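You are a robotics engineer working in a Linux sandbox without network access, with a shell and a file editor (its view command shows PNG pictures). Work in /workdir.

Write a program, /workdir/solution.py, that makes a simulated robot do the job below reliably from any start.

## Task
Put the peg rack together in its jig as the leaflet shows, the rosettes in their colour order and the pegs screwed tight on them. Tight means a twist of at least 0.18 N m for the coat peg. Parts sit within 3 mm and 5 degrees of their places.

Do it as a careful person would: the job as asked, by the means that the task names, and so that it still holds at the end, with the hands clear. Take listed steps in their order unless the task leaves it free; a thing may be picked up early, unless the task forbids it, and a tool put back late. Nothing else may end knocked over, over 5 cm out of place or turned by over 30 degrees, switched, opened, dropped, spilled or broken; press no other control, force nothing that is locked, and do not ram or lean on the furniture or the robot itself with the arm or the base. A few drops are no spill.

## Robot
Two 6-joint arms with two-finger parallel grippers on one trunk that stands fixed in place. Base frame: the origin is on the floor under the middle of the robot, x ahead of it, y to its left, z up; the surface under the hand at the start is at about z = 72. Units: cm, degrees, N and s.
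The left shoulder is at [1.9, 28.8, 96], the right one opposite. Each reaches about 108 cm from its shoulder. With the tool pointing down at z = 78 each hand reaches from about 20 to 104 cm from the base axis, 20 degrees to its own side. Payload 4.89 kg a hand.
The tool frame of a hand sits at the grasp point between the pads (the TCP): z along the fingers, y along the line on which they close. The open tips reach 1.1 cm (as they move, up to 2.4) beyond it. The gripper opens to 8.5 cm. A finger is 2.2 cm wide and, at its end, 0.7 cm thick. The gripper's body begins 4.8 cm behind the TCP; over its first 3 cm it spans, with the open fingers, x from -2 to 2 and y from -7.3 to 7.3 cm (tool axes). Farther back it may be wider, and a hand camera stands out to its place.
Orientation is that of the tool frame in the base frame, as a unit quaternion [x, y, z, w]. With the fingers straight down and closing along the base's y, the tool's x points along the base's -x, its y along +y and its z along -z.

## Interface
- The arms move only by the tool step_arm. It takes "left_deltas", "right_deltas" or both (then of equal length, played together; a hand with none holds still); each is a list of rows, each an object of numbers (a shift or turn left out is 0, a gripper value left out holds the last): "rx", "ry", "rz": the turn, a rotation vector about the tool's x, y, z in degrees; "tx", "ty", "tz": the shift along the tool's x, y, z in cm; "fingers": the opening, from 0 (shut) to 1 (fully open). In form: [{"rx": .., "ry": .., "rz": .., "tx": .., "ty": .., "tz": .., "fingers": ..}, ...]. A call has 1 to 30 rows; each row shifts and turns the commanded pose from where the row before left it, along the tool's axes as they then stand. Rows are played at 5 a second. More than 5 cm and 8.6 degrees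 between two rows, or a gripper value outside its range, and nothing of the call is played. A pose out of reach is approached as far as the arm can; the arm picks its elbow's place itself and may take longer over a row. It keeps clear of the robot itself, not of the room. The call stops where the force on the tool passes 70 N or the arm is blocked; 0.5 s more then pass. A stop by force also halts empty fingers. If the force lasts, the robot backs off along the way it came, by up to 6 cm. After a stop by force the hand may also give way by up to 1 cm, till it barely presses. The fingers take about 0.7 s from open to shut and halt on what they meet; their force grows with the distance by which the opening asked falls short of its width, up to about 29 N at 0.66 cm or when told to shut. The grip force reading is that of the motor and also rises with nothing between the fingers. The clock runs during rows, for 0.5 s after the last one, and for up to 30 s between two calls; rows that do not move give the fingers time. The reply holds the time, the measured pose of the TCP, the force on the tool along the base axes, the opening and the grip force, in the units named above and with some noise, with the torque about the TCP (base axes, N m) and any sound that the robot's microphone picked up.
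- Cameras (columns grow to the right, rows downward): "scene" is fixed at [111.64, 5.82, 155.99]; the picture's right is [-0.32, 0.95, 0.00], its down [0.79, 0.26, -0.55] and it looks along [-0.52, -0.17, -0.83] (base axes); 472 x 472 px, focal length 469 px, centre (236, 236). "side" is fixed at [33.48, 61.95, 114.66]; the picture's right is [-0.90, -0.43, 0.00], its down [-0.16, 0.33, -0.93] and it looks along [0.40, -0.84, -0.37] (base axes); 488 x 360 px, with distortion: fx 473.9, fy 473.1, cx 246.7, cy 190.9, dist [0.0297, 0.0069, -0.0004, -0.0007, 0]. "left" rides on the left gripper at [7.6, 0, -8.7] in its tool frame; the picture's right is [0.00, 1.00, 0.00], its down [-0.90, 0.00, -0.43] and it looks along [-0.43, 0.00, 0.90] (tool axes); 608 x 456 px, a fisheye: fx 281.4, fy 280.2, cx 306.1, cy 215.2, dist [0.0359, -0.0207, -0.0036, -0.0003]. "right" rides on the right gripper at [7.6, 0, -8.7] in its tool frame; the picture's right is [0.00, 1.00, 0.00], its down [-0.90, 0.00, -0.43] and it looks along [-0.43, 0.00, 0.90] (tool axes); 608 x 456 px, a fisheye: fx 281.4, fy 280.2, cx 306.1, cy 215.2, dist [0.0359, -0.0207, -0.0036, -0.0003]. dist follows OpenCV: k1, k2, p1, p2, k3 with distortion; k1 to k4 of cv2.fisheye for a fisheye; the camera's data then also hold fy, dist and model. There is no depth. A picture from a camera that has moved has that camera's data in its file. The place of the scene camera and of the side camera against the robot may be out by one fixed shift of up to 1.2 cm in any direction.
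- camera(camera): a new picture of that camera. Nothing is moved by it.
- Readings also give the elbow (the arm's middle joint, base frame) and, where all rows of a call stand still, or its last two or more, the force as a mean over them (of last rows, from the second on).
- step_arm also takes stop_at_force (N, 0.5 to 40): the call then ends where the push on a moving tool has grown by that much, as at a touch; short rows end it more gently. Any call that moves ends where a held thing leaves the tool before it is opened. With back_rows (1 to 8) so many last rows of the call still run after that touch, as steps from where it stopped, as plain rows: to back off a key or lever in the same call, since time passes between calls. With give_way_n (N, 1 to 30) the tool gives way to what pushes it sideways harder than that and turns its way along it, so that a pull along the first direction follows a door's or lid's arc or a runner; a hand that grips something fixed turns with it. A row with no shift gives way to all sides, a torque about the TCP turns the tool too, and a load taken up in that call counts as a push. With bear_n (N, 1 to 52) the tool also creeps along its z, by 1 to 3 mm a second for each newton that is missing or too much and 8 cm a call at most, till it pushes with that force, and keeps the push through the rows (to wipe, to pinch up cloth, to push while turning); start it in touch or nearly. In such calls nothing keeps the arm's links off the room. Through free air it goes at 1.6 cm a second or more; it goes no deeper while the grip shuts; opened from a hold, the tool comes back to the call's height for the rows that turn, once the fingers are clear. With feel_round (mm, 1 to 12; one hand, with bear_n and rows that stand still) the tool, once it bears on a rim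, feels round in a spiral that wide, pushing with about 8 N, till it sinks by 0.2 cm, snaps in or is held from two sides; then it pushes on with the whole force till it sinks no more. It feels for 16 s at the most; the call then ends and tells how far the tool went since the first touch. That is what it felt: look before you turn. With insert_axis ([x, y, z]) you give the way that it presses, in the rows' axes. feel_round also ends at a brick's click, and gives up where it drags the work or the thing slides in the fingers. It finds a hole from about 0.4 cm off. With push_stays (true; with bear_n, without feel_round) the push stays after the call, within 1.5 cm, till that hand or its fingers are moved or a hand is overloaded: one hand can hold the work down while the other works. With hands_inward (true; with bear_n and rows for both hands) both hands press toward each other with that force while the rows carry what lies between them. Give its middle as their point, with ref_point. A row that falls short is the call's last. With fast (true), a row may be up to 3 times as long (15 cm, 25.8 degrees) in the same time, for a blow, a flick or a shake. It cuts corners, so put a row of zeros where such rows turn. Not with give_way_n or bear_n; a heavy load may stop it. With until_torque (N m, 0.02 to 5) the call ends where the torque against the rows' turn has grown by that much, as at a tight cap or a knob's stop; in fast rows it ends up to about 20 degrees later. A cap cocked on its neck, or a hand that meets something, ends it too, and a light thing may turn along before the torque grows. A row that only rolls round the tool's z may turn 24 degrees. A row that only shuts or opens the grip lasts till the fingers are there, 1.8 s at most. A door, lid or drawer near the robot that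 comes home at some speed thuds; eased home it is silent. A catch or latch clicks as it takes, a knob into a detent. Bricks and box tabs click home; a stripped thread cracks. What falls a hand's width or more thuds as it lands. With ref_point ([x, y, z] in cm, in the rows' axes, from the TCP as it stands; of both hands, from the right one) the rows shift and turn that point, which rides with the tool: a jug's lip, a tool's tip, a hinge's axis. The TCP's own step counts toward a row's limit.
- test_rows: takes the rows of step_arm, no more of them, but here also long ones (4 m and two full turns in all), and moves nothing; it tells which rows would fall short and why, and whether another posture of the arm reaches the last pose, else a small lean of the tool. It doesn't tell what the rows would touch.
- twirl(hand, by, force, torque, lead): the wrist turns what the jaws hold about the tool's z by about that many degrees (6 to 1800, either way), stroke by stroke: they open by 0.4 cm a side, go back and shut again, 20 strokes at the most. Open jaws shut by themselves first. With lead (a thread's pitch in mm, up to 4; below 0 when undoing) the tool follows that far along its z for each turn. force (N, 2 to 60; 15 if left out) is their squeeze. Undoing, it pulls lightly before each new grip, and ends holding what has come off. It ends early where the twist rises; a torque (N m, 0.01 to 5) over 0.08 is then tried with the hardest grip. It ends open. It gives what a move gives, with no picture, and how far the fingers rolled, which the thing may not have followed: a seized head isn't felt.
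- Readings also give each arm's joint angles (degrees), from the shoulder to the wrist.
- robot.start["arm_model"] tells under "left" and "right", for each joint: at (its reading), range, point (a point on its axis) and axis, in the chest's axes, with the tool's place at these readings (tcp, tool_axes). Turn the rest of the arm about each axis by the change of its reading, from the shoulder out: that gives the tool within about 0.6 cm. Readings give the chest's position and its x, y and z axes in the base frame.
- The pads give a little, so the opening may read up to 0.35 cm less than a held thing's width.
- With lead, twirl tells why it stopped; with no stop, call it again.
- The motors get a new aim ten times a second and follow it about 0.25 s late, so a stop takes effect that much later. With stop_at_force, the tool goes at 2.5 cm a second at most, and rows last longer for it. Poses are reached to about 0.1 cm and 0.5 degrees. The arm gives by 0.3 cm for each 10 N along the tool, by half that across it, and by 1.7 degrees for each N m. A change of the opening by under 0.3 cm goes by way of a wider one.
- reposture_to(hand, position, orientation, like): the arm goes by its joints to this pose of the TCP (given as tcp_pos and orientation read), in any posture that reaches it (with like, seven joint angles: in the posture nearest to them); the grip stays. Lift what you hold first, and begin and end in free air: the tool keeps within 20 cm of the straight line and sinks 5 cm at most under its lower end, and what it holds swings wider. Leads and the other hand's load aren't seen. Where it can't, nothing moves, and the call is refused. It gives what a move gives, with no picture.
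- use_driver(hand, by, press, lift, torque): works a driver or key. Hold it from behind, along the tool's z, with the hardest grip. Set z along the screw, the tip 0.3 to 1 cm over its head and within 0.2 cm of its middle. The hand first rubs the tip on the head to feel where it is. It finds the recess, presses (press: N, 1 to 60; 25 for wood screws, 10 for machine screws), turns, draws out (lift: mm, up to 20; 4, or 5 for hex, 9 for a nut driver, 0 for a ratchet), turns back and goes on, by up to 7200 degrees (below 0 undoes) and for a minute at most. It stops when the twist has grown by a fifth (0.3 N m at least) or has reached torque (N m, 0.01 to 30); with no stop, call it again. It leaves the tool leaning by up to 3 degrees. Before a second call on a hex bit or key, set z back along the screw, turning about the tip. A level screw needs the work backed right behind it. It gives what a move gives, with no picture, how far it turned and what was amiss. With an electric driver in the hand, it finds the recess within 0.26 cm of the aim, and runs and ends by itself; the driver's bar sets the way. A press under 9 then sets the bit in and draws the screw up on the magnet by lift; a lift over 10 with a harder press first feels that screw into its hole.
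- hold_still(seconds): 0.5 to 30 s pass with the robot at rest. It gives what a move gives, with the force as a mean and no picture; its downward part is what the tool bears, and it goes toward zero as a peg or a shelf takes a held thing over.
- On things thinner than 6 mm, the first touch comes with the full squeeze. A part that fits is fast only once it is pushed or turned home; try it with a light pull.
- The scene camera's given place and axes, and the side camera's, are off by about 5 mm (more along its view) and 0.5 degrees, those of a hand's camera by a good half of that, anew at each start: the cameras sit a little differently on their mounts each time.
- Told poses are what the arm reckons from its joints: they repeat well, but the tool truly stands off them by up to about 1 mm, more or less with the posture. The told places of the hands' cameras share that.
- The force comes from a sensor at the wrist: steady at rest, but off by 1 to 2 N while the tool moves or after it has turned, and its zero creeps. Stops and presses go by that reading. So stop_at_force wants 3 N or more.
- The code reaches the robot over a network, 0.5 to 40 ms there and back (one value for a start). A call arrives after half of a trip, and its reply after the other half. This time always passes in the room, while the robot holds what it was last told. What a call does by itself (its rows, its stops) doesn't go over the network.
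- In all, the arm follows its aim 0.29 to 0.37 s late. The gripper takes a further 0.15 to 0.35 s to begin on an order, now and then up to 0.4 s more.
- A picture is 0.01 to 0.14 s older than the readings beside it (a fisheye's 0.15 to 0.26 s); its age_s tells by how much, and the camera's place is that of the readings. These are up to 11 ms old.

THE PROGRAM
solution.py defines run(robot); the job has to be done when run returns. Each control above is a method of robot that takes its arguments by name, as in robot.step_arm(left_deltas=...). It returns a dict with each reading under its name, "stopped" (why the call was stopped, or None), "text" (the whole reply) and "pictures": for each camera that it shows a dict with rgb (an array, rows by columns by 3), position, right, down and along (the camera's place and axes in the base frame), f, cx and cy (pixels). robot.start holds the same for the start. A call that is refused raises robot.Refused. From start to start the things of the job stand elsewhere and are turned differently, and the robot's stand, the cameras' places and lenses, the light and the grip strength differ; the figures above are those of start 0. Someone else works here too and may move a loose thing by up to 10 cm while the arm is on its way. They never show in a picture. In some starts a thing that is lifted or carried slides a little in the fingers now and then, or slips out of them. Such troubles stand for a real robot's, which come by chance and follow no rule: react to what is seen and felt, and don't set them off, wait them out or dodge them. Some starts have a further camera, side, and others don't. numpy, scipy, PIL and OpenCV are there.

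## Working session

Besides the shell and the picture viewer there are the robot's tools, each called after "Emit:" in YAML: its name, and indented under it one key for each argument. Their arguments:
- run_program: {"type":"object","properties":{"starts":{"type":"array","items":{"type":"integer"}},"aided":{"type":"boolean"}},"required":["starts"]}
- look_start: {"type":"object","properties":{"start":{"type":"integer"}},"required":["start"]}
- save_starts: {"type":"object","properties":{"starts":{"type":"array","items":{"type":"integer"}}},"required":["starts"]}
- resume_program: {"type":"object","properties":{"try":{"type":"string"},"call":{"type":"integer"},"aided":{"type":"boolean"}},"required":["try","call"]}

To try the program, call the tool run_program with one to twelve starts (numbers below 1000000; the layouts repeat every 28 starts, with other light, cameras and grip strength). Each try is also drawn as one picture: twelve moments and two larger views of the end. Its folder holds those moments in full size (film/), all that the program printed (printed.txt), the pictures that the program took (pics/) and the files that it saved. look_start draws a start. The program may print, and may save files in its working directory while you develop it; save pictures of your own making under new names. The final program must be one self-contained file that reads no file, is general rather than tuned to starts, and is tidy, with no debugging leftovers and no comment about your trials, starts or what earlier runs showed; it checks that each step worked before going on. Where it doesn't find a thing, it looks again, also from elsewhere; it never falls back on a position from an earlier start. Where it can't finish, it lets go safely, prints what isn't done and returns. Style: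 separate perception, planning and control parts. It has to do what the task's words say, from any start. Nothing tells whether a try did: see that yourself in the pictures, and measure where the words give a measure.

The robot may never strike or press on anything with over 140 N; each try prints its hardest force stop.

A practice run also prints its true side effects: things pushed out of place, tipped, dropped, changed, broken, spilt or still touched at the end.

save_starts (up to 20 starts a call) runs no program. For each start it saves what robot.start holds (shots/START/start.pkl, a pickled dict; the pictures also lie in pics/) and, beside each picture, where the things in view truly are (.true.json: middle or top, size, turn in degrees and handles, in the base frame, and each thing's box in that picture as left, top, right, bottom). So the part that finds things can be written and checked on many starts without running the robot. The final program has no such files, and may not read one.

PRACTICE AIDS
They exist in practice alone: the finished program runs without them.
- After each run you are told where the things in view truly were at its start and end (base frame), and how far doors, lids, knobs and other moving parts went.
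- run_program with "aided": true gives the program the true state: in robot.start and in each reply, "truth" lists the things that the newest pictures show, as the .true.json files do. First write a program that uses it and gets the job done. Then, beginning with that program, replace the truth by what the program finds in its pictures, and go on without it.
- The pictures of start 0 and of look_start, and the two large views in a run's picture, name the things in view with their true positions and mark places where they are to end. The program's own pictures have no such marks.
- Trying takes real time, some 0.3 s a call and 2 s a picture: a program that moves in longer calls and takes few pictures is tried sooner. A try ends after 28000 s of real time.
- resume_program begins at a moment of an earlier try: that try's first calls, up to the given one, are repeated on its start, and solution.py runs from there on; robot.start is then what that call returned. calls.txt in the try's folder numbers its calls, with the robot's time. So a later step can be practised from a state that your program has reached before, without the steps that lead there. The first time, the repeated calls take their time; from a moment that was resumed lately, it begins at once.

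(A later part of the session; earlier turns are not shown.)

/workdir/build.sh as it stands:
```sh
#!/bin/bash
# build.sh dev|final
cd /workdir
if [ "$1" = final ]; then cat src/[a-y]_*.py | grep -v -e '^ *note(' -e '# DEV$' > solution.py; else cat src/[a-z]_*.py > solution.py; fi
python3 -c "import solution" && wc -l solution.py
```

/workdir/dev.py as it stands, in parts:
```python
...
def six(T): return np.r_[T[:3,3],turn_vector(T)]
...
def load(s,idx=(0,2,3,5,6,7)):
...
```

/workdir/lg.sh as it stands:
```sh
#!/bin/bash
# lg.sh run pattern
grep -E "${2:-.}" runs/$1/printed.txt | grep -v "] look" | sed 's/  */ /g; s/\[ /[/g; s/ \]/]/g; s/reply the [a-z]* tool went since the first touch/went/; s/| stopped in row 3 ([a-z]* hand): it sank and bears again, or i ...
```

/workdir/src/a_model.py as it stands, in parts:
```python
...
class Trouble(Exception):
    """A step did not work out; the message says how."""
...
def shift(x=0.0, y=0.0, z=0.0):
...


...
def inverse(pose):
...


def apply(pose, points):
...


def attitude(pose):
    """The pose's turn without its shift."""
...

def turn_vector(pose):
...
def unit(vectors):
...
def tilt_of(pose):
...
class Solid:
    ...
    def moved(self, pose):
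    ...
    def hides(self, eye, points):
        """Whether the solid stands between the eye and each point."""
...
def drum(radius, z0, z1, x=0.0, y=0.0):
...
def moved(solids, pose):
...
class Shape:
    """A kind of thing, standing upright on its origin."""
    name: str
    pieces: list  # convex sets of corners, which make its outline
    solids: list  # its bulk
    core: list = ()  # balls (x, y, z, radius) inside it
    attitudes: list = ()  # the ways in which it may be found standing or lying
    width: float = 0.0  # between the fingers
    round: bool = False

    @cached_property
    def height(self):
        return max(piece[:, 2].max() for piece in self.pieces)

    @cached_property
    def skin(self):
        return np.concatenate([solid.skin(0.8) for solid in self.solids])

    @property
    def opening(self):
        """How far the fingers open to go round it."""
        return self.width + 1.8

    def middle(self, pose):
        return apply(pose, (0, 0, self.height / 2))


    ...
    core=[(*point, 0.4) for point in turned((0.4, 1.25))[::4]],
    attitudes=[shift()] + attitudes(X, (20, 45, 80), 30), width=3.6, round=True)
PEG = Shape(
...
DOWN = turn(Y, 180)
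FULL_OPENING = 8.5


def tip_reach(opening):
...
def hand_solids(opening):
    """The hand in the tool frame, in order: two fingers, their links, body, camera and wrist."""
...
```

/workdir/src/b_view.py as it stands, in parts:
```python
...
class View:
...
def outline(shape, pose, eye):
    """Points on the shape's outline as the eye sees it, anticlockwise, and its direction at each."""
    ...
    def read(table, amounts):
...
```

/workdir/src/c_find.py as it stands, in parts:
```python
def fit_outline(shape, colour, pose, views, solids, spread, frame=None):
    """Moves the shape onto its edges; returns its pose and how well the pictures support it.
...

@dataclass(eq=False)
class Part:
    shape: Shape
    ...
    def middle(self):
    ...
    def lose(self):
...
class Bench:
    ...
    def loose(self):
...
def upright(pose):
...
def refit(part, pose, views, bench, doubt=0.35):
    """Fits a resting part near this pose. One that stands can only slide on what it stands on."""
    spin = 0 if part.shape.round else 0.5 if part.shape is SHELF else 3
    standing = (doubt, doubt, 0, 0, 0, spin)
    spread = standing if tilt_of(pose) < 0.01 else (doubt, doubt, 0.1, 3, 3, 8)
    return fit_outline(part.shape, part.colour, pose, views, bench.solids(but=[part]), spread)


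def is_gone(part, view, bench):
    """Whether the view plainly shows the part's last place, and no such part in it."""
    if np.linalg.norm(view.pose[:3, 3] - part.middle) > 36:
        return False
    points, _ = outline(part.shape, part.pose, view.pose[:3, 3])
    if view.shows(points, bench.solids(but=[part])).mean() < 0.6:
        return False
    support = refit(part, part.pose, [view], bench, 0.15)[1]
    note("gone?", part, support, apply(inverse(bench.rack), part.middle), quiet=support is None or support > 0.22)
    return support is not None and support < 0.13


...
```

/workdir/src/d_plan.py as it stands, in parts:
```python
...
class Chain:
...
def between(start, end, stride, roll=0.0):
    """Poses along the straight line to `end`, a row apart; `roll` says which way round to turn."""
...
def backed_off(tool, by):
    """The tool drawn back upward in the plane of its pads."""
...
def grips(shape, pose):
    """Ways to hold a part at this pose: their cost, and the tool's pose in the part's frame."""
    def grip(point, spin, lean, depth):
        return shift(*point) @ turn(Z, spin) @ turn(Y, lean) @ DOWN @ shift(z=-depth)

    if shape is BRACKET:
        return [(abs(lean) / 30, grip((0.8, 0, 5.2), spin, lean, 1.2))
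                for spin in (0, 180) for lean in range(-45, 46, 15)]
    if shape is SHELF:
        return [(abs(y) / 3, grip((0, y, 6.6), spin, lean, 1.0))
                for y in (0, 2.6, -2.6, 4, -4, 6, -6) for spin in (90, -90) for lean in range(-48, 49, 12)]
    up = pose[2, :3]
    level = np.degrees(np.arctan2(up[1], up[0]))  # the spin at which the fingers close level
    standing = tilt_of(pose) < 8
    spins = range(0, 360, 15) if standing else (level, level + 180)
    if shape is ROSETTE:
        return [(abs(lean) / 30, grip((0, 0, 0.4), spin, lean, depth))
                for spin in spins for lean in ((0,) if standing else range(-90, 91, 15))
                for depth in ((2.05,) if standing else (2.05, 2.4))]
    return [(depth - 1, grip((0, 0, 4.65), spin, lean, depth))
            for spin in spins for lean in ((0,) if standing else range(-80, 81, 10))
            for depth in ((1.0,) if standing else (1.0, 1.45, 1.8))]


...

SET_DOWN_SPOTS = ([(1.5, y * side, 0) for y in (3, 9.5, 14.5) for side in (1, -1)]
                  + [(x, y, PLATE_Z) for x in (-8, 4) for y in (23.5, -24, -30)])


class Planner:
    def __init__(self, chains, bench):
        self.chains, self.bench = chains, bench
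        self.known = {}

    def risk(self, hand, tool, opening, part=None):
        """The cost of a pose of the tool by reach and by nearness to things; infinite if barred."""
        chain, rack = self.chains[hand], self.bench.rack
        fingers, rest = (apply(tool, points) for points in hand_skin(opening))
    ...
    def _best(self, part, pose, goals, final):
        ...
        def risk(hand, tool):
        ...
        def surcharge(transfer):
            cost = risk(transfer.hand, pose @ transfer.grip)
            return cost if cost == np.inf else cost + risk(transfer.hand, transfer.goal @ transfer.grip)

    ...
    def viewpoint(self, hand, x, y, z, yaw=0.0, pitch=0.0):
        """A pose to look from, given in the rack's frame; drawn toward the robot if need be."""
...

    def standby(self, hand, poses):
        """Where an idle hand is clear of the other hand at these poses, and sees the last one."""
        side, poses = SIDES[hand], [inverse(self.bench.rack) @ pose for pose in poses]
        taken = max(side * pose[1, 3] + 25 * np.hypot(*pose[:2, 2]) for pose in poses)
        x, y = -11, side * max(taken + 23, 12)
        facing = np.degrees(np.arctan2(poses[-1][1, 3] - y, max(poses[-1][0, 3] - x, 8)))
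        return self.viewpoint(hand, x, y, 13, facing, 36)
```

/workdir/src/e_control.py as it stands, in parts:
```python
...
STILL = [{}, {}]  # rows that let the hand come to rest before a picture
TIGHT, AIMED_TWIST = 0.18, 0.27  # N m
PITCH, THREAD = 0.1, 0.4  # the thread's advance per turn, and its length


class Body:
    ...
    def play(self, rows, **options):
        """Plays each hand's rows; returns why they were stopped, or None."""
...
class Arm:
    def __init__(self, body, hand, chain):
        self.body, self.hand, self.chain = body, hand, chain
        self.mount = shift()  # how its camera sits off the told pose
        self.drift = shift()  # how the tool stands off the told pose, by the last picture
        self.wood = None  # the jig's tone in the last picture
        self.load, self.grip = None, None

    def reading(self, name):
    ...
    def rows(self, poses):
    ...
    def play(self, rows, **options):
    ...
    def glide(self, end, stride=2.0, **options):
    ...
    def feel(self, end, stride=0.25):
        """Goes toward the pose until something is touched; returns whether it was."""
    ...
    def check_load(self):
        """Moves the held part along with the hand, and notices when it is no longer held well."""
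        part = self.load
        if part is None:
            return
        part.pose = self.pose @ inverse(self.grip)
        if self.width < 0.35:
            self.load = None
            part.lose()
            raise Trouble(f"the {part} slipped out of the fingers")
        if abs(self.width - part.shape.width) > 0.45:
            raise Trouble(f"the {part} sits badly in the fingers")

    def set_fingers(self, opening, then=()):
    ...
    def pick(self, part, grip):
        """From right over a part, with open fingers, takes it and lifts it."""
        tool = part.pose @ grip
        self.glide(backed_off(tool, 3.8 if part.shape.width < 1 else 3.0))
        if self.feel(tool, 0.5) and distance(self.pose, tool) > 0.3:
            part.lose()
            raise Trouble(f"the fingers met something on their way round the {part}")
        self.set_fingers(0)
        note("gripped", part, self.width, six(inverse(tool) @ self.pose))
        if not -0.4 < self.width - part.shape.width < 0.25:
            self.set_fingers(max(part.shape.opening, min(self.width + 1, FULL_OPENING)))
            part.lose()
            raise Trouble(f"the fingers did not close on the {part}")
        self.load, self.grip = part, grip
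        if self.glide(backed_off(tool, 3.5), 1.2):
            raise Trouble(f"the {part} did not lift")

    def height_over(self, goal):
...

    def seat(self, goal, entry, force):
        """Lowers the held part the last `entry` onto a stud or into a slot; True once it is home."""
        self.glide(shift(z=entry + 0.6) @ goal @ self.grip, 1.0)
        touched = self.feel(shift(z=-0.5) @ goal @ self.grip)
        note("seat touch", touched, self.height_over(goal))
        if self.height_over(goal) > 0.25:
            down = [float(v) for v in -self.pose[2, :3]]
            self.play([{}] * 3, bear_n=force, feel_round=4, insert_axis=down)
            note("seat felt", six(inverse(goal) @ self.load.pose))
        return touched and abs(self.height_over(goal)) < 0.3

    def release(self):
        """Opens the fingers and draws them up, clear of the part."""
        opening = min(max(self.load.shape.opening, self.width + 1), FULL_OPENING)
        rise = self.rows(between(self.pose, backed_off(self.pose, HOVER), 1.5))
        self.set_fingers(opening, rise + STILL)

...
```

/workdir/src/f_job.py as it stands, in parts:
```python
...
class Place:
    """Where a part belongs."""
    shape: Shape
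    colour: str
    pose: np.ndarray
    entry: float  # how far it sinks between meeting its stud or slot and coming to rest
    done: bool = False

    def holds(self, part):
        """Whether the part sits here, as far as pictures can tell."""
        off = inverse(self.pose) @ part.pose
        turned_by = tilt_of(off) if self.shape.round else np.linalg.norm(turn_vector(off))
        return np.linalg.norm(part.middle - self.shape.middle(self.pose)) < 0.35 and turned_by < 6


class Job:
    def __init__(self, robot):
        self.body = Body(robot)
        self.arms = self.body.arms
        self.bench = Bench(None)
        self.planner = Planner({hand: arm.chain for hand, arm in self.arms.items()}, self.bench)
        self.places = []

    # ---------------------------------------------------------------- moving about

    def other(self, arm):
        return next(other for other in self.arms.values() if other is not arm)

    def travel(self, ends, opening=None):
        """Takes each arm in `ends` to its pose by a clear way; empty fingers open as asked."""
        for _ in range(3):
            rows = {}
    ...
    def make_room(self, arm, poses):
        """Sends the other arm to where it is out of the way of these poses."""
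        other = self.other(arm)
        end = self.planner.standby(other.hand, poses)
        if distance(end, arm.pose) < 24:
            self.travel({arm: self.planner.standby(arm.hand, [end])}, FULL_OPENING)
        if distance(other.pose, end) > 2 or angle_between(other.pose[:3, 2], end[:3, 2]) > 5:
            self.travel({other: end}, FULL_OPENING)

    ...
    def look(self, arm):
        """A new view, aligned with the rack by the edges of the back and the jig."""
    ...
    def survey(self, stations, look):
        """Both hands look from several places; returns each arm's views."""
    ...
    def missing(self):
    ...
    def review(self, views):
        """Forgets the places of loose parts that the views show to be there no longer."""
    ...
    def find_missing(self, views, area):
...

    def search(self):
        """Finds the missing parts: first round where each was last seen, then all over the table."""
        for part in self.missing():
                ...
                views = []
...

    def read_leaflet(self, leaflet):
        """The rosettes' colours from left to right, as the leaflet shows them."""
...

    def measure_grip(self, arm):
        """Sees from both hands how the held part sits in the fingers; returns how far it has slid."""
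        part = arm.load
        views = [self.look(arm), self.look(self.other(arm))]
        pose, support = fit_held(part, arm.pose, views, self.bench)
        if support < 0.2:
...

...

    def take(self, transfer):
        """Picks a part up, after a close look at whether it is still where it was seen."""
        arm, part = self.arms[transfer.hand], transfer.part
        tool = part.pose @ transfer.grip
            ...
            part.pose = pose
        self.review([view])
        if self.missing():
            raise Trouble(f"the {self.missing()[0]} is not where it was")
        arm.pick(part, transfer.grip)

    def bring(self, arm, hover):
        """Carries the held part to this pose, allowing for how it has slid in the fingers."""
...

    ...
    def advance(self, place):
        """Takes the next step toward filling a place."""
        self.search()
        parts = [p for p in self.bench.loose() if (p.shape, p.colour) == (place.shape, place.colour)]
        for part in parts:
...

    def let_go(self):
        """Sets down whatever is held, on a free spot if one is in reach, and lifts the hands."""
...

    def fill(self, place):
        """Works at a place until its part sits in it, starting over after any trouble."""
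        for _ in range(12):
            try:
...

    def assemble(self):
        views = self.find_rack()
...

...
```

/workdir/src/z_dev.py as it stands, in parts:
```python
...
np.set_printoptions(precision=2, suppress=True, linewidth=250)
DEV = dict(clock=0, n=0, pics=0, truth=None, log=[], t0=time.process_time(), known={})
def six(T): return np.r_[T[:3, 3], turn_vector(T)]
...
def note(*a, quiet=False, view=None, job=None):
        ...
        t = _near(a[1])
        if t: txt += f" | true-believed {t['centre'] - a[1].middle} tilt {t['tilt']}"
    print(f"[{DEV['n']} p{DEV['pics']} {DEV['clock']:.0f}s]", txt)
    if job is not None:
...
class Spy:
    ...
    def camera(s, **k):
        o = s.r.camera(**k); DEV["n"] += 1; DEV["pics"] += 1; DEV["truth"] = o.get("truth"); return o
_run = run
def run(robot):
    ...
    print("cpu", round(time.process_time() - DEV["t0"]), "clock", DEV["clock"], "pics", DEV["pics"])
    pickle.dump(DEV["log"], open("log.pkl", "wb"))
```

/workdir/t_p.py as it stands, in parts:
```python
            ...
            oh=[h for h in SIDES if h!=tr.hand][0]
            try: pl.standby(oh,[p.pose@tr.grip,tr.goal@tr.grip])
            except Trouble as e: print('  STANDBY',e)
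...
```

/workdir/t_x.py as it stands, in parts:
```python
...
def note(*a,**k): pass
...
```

View /workdir/tmp/o.png

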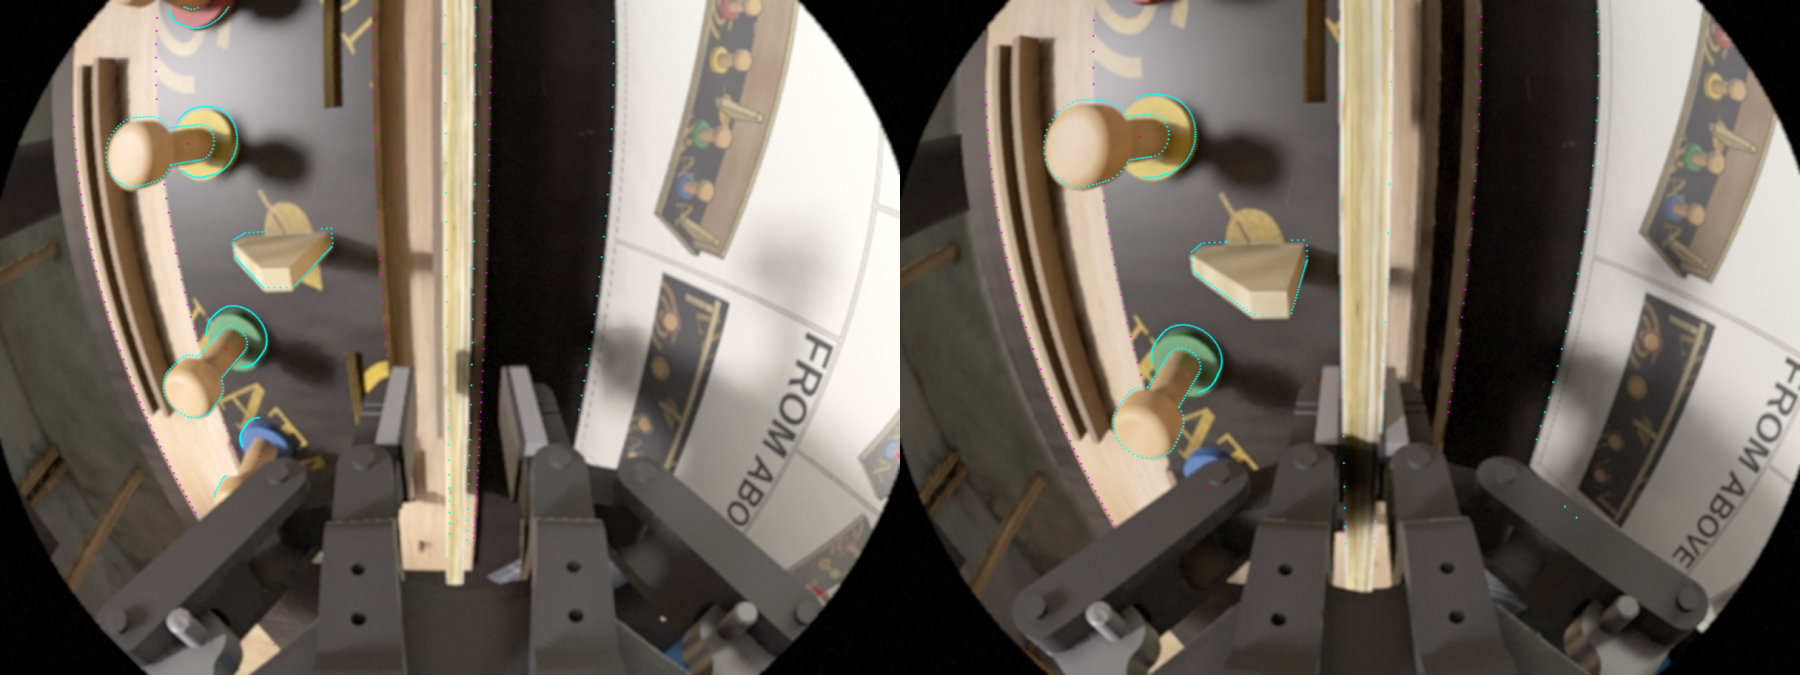

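```bash
cd /workdir && cat > ed.py <<'E'
def sub(f,a,b,n=1):
    f='src/'+{'a':'a_model','b':'b_view','c':'c_find','d':'d_plan','e':'e_control','f':'f_job','z':'z_dev'}[f]+'.py'; s=open(f).read()
    if isinstance(a,tuple):
        i=s.index(a[0]); j=s.index(a[1],i) if a[1] else len(s); s=s[:i]+b+s[j:]
    else:
        assert s.count(a)==n,(s.count(a),a); s=s.replace(a,b)
    open(f,'w').write(s)
E
python3 - <<'E'
from ed import sub
sub('a',"    round: bool = False\n","    round: bool = False\n    drop: float = 0.0  # from how high it may be let go\n")
sub('a',"width=3.6, round=True)","width=3.6, round=True, drop=0.5)")
sub('a',"FULL_OPENING = 8.5\n","FULL_OPENING = 8.5\nHAND_CAMERA = (7.6, 0, -8.7)\n")
sub('c',("    spin = 0 if part.shape.round else","def is_gone"),'''    solids = bench.solids(but=[part])
    if tilt_of(pose) > 0.01:
        return fit_outline(part.shape, part.colour, pose, views, solids, (doubt, doubt, 0.1, 3, 3, 8))
    if part.shape is SHELF:
        spread = (0.02, doubt, 0, 0, 0, 0)
    else:
        spread = (doubt, doubt, 0, 0, 0, 0 if part.shape.round else 3)
    return fit_outline(part.shape, part.colour, pose, views, solids, spread, pose)


''')
# planner
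sub('d',("    if shape is ROSETTE:\n        return [(abs(lean)","@dataclass\nclass Transfer"),'''    leans = (0, 20, -20, 35, -35) if standing else range(-80, 81, 10)
    height, depths = (0.4, (1.55, 2.05, 2.5)) if shape is ROSETTE else (4.65, (1.0, 1.45, 1.8))
    return [(depth - depths[0] + standing * abs(lean) / 30, grip((0, 0, height), spin, lean, depth))
            for spin in spins for lean in leans
            for depth in (depths[:1] if standing and shape is PEG else depths)]


''')
sub('d',("SET_DOWN_SPOTS = ","class Planner"),'''SET_DOWN_SPOTS = ([(1.5, y * side, 0) for y in (3, 9.5, 14.5) for side in (1, -1)]
                  + [(-8.5, y, PLATE_Z) for y in (0, 5, -5, 10, -10)]
                  + [(x, y, PLATE_Z) for x in (-8, 4) for y in (23.5, -24, -30)])


''')
sub('d','''            return cost if cost == np.inf else cost + risk(transfer.hand, transfer.goal @ transfer.grip)''','''            leaving = shift(z=shape.drop) @ transfer.goal @ transfer.grip
            return cost if cost == np.inf else cost + risk(transfer.hand, leaving)''')
sub('d',("    def standby(self",None),'''    def standby(self, hand, tools, x=-11.0):
        """Where an idle hand is clear of the other hand at these poses, and faces the last one."""
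        side, tools = SIDES[hand], [inverse(self.bench.rack) @ tool for tool in tools]
        taken = max(side * apply(tool, -back * Z)[1] for tool in tools for back in (0, 25))
        y = side * max(taken + 18, 0)
        facing = np.degrees(np.arctan2(tools[-1][1, 3] - y, tools[-1][0, 3] - x))
        return self.viewpoint(hand, x, y, 12, facing, 36)

    def lookout(self, hand, tool, part):
        """From where the idle hand best sees a part that the other hand holds."""
        solids = self.bench.solids(but=[part]) + moved(hand_solids(part.shape.width), tool)

        def merit(pose):
            eye = apply(pose, HAND_CAMERA)
            points, _ = outline(part.shape, part.pose, eye)
            hidden = np.any([solid.hides(eye, points) for solid in solids], 0).mean()
            return abs(unit(eye - tool[:3, 3]) @ tool[:3, 1]) - hidden

        x = apply(inverse(self.bench.rack), tool[:3, 3])[0]
        return max((self.standby(hand, [tool], x - back) for back in (0, 5, 12)), key=merit)
''')
# control
sub('e',"TIGHT, AIMED_TWIST = 0.18, 0.27  # N m","TIGHT = 0.18  # N m\nTWISTS = (0.3, 0.24, 0.21, 0.19, TIGHT)  # tried in turn, as a weak grip slips at the higher ones")
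sub('e',"self.load, self.grip = None, None","self.load, self.grip, self.held_width = None, None, 0.0")
sub('e','''        if abs(self.width - part.shape.width) > 0.45:
''','''        if abs(self.width - self.held_width) > 0.45:
            self.held_width = self.width
''')
sub('e',"self.load, self.grip = part, grip\n","self.load, self.grip, self.held_width = part, grip, self.width\n")
sub('e',("    def seat(self","    def release"),'''    def seat(self, goal, entry):
        """Lowers the held part the last `entry` onto a stud or into a slot; True if it went in."""
        self.glide(shift(z=entry + 0.6) @ goal @ self.grip, 1.0)
        touched = self.feel(shift(z=-1.2) @ goal @ self.grip)
        note("seat touch", touched, self.height_over(goal))
        down = [float(v) for v in -self.pose[2, :3]]
        if touched and self.height_over(goal) > 0.2 + self.load.shape.drop:
            self.play([{}] * 5, bear_n=7, insert_axis=down)
            note("seat borne", six(inverse(goal) @ self.load.pose))
        if touched and self.height_over(goal) > 0.4 * entry:
            self.play([{}] * 3, bear_n=10, feel_round=4, insert_axis=down)
            note("seat felt", six(inverse(goal) @ self.load.pose))
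        return touched and self.height_over(goal) < 0.5 * entry

    def rise(self):
        return self.rows(between(self.pose, backed_off(self.pose, HOVER), 1.5)) + STILL

''')
sub('e',("        rise = self.rows(between",None),'''        self.set_fingers(opening, self.rise())

    def roll_rows(self, to, step=24, lead=0.0):
        """Rows that roll the tool until its wrist joint stands at this angle, counted clockwise."""
        by = float(to - self.chain.roll_sign * self.reading("joint angles")[-1])
        count = int(abs(by) // step) + 1
        return [{"rz": by / count, "tz": lead * by / count / 360}] * count

    def regrip(self, peg, roll, opening):
        """Lets go of an upright peg, rolls back, and takes its head again squarely."""
        self.set_fingers(PEG.width + 1.3, self.roll_rows(roll))
        tool = shift(*apply(peg, (0, 0, PEG.height))) @ attitude(upright(self.pose @ DOWN) @ DOWN)
        self.play(self.rows(between(self.pose, tool, 1.0)) + [{}, {"fingers": opening / FULL_OPENING}])
        note("regrip", self.width, self.reading("gripper_force"), quiet=roll < -100 and self.width > 2.7)
        if abs(self.width - PEG.width) > 0.25:
            raise Trouble("the peg is no longer on its stud")

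    def run_down(self, seated, strokes):
        """Turns the peg down its thread with a light grip, which slips once the peg binds."""
        for left in reversed(range(strokes)):
            self.regrip(shift(z=left * PITCH) @ seated, -STROKE / 2, PEG.width - 0.4)
            self.play(self.roll_rows(STROKE / 2, lead=PITCH), until_torque=TWISTS[0])

    def tighten(self, seated):
        """Turns the peg on slowly with the hardest grip; returns the twist reached, or 0."""
        for twist in TWISTS:
            self.regrip(seated, 100, 0.0)
            slack = self.reading("moment")[2]
            reached = self.play(self.roll_rows(145, step=3), until_torque=twist)
            grown = self.reading("moment")[2] - slack
            note("tighten", twist, bool(reached), self.reading("joint angles")[-1], grown)
            if reached:
                return twist
        return 0.0

    def screw(self, seated):
        """Screws the peg that stands on its stud tight, lets go, and returns the twist."""
        for strokes in (int(THREAD / PITCH * 360 // STROKE) + 1, 2, 3):
            self.run_down(seated, strokes)
            twist = self.tighten(seated)
            if twist:
                break
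        self.set_fingers(PEG.opening, self.rise())
        return twist
''')
sub('e',"PITCH, THREAD = 0.1, 0.4  # the thread's advance per turn, and its length\n","PITCH, THREAD = 0.1, 0.4  # the thread's advance per turn, and its length\nSTROKE = 320  # how far the wrist rolls in one go\n")
# job
sub('f',("        other = self.other(arm)\n        end = self.planner.standby","    # ------------------------------------"),'''        other = self.other(arm)
        self.travel({other: self.planner.standby(other.hand, [arm.pose, *poses])}, FULL_OPENING)

''')
sub('f',("    def search(self):","    def read_leaflet"),'''    def search_round(self, spot):
        """Looks for the missing parts near a spot, from three sides."""
        x, y, _ = apply(inverse(self.bench.rack), spot)
        arm = self.arms["left" if spot[1] > 0 else "right"]
        stations = [self.planner.viewpoint(arm.hand, x + dx, y + dy, 14) for dx, dy in ROUND_A_SPOT]
        self.make_room(arm, stations)
        views = []
        for station in stations:
            self.travel({arm: station}, FULL_OPENING)
            views.append(self.look(arm))
        self.review(views)
        self.find_missing(views, drum(17, -5, 10, x, y).moved(self.bench.rack))

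    def search(self, wanted):
        """Looks for parts that have got lost and for the wanted ones; returns those of them found."""
        lost = [part for part in self.missing() if part.last_seen is not None]
        for part in lost:
            if part.pose is None:
                self.search_round(part.last_seen)
            part.last_seen = None
        for stations in SURVEYS[::-1]:
            if any(part.pose is None for part in lost) or all(part.pose is None for part in wanted):
                views = [view for own in self.survey(stations, self.look).values() for view in own]
                self.find_missing(views, NEAR_THE_JIG.moved(self.bench.rack))
        return [part for part in wanted if part.pose is not None]

''')
sub('f','''        part = arm.load
        views = [self.look(arm), self.look(self.other(arm))]
        pose, support = fit_held''','''        part, other = arm.load, self.other(arm)
        self.travel({other: self.planner.lookout(other.hand, arm.pose, part)})
        views = [self.look(arm), self.look(other)]
        pose, support = fit_held''')
sub('f','''        self.review([view])
        if self.missing():
            raise Trouble(f"the {self.missing()[0]} is not where it was")''','''        self.review([view])
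        for lost in self.missing():
            if lost.last_seen is not None:
                raise Trouble(f"the {lost} is not where it was")''')
sub('f',("    def bring(self","    def let_go"),'''    def bring(self, arm, goal, entry):
        """Carries the held part to just over its goal, allowing for how it has slid in the fingers."""
        part = arm.load
        beside_brackets = shift(x=1.6 if part.shape is SHELF else 0)
        for _ in range(3):
            self.travel({arm: shift(z=entry + 1.6) @ goal @ beside_brackets @ arm.grip})
            if self.measure_grip(arm) < 0.4:
                break
        entering = shift(z=max(entry / 2, part.shape.drop, 0.3)) @ goal @ arm.grip
        if self.planner.risk(arm.hand, entering, part.shape.width, part) == np.inf:
            raise Trouble(f"the {part} has slid too far in the fingers")

    def set_down(self, arm, spot):
        """Stands the held part on a free spot, or in its groove, and sees where it has come to rest."""
        part, entry = arm.load, 0.0 if arm.load.shape.round else 1.7
        self.bring(arm, spot, entry)
        if entry:
            arm.seat(spot, entry)
        else:
            arm.glide(shift(z=1.0) @ spot @ arm.grip, 1.0)
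            arm.feel(shift(z=-0.8) @ spot @ arm.grip, 0.2)
        arm.release()
        part.pose, support = refit(part, spot, [self.look(arm)], self.bench, 0.3)
        note("set down", support, six(inverse(spot) @ part.pose))
        if (support or 0) < 0.25:
            part.lose()

    def insert(self, arm, place, goal):
        """Puts the held part in its place, and checks the result."""
        part = arm.load
        rest = shift(z=THREAD if part.shape is PEG else 0) @ goal
        for _ in range(3):
            self.bring(arm, rest, place.entry)
            if arm.seat(rest, place.entry):
                break
            arm.glide(shift(z=place.entry + 1.6 - arm.height_over(rest)) @ arm.pose)
        else:
            raise Trouble(f"the {part} does not go into its place")
        if part.shape is PEG:
            self.screw_on(arm, part, place)
            return
        arm.release()
        views = [self.look(arm), self.look(self.other(arm))]
        part.pose, support = fit_outline(part.shape, part.colour, place.pose, views,
                                         self.bench.solids(but=[part]), (0.1, 0.1, 0.15, 1, 1, 1))
        note("placed", part, support, six(inverse(place.pose) @ part.pose))
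        if (support or 0) > 0.2 and place.holds(part):
            place.receive(part)
        else:
            part.lose()
        self.review(views[:1])

    def screw_on(self, arm, peg, place):
        """With the fingers round a peg that stands on its stud, screws it tight."""
        peg.lose()  # until it binds, it may still come off
        place.twist = arm.screw(place.pose)
        place.receive(peg)
        print(f"A peg is screwed on with {place.twist:.2f} N m.")
        self.review([self.look(arm)])

    def advance(self, place, parts):
        """Takes the next step toward filling a place with one of these parts."""
        part = next((part for part in parts if place.holds(part)), None)
        if part and part.shape is not PEG:
            place.receive(part)
            return
        transfer = self.planner.transfer([part] if part else parts, place.pose)
        if transfer is None:
            for part in parts:
                part.lose()
            raise Trouble(f"there is no way to take hold of a {part}")
        note("==== transfer", transfer.part, self.planner.cost, transfer.hand, transfer.final, six(inverse(self.bench.rack) @ transfer.part.pose @ transfer.grip @ DOWN), six(inverse(self.bench.rack) @ transfer.goal @ transfer.grip @ DOWN))
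        arm = self.arms[transfer.hand]
        self.approach(arm, transfer)
        if part:
            arm.feel(part.pose @ transfer.grip, 0.5)
            self.screw_on(arm, part, place)
            return
        arm.pick(transfer.part, transfer.grip)
        if transfer.final:
            self.insert(arm, place, transfer.goal)
        else:
            self.set_down(arm, transfer.goal)

''')
sub('f','''    def take(self, transfer):
        """Picks a part up, after a close look at whether it is still where it was seen."""
        arm, part = self.arms[transfer.hand], transfer.part''','''    def approach(self, arm, transfer):
        """Goes over a part, and takes a close look at whether it is still where it was seen."""
        part = transfer.part''')
sub('f','''                raise Trouble(f"the {lost} is not where it was")
        arm.pick(part, transfer.grip)
''','''                raise Trouble(f"the {lost} is not where it was")
''')
sub('f',("    done: bool = False","class Job"),'''    part: Part = None
    twist: float = 0.0

    @property
    def done(self):
        return self.part is not None and (self.shape is not PEG or self.twist >= TIGHT)

    def suits(self, part):
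        return (part.shape, part.colour) == (self.shape, self.colour)

    def holds(self, part):
        """Whether the part sits here, as far as pictures can tell; a peg may still be loose."""
        off = inverse(self.pose) @ part.pose
        turned_by = tilt_of(off) if self.shape.round else np.linalg.norm(turn_vector(off))
        apart = np.linalg.norm(part.middle - self.shape.middle(self.pose))
        return (apart < 1.0 and turned_by < 15) if self.shape is PEG else (apart < 0.4 and turned_by < 6)

    def receive(self, part):
        self.part, part.pose, part.fitted = part, self.pose, True


''')
sub('f',("        for _ in range(12):","    def assemble"),'''        vain_searches = 0
        for _ in range(12):
            try:
                self.let_go()
                parts = self.search([part for part in self.bench.loose() if place.suits(part)])
                if parts:
                    self.advance(place, parts)
                vain_searches += not parts
            except Trouble as trouble:
                print(f"Trouble: {trouble}.")
                note("trouble", str(trouble), job=self)
            if place.part:
                return
            if vain_searches == 2:
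                break
        raise Trouble(f"the {place.shape.name} could not be {'found' if vain_searches else 'fitted'}")

''')
sub('f','''        self.search()
        rack''','''        if not self.search([leaflet]):
            raise Trouble("the leaflet is not to be seen")
        for part in self.missing():
            self.search([part])
        rack''')
sub('z','''    print(f"[{DEV['n']} p{DEV['pics']} {DEV['clock']:.0f}s]", txt)''','''    DEV["out"].append(f"[{DEV['n']} p{DEV['pics']} {DEV['clock']:.0f}s] " + txt)''')
sub('z','known={})','out=[])')
sub('z','''        if t: txt += f" | true-believed {t['centre'] - a[1].middle} tilt {t['tilt']}"''','''        back = [t for t in DEV["truth"] or [] if t["name"] == "rack back"]
        off = (back[0]["centre"] - DEV["log"][-1]["rack"][:3, 3]) if back else 0
        if t: txt += f" | true-believed {t['centre'] - a[1].middle - off} tilt {t['tilt']}"''')
sub('z','''    pickle.dump(DEV''','''    open("notes.txt", "w").write("\\n".join(DEV["out"]) + "\\n")
    pickle.dump(DEV''')
sub('z','''        o = s.r.camera(**k);''','''        if DEV["pics"] > 150: raise RuntimeError("too many pictures")
        o = s.r.camera(**k);''')
E
sed -i 's/printed.txt/notes.txt/' lg.sh; ./build.sh dev; export OMP_NUM_THREADS=1; sed -i 's/pl.standby(oh,\[p.pose@tr.grip,tr.goal@tr.grip\])/pl.standby(oh,[p.pose@tr.grip,tr.goal@tr.grip]); p.pose=shift(z=3)@tr.goal; lo=six(inverse(rack)@pl.lookout(oh,p.pose@tr.grip,p))[:3]; len(sys.argv)<3 and print("      lookout",lo)/' t_p.py; python3 t_p.py 7;  python3 t_p.py 1 3 24
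```

```text
1680 solution.py
L 7 [83.5  7. ]
  blue rosette 1.5 left True [-5 27  1  0  0  0] [ -3 -14   2   0   0   0] 0.2
      lookout [ -2.8 -31.5  12. ]
  green rosette 0.9 left True [  7  27   1   0   0 -15] [-3 -6  2  0  0  0] 0.1
      lookout [ -2.8 -23.5  12. ]
  yellow rosette 0.4 left True [-11  27   1   0   0   0] [-3  6  2  0  0  0] 0.1
      lookout [ -2.8 -12.5  12. ]
  red rosette 0.1 left True [ 1 27  1  0  0  0] [-3 14  2  0  0  0] 0.1
      lookout [-2.8 -4.5 12. ]
  peg 1.2 left True [-11 -20   4   0   0   0] [-3 14  6  0  0  0] 2.1
      lookout [-2.8 -4.5 12. ]
  peg 4.1 right False [ -2 -27   4   0   0   0] [ -8 -10   4   0   0   0] 11.7
      lookout [-8.5  8.  12. ]
  peg 0.7 left True [ -8 -10   4   0   0   0] [-3  6  6  0  0  0] 1.4
      lookout [ -2.8 -12.5  12. ]
  peg 0.3 right True [  4 -23   4   0   0   0] [-3 -6  6  0  0  0] 0.1
      lookout [-2.8 12.5 12. ]
  peg 0.2 right True [  6 -29   4   0   0   0] [ -3 -14   6   0   0   0] 0.0
      lookout [-7.8  4.5 12. ]
  bracket 0.7 left True [-12   8   5   0   0 -90] [ 2 18  5  0  0  0] 0.1
      lookout [ 2.05  0.   12.  ]
  bracket 0.8 left True [-12  -1   5   0   0 -90] [2 0 5 0 0 0] 0.1
      lookout [  2.05 -18.    12.  ]
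  bracket 0.7 right True [-12 -10   5   0   0 -90] [  2 -18   5   0   0   0] 0.0
      lookout [ 2.05  0.   12.  ]
  shelf 3.8 left True [ 10   4   6 -19 -19 -89] [  4   4   6 -19 -19 -89] 2.0
      lookout [ -7.8  -13.59  12.  ]
L 1 [78.5  7. ]
  peg 4.4 right False [ 20 -23   3   5 -20  30] [  4 -24   4   0 -20   0] 2.3
L 3 [83.5  2. ]
  blue rosette 5.7 left False [-5 27  1  0  0  0] [ 1 -3  2  0  0  0] 11.6
  peg 3.1 left True [-10 -20   4   0   0   0] [-3 14  6  0  0  0] 2.4
  shelf 4.7 left True [ 10   5   6 -28  28  87] [  4   5   6 -28  28  87] 2.6
L 24 [83.5 -3. ]
  blue rosette 5.7 left False [-5 27  1  0  0  0] [1 3 2 0 0 0] 12.3
  peg 4.1 right False [-10 -24   4   0   0   0] [ -8 -10   4   0   0   0] 18.9
  shelf 5.5 right True [ 10  -6   6  19  19 -89] [  4  -6   6  19  19 -89] 2.5
```

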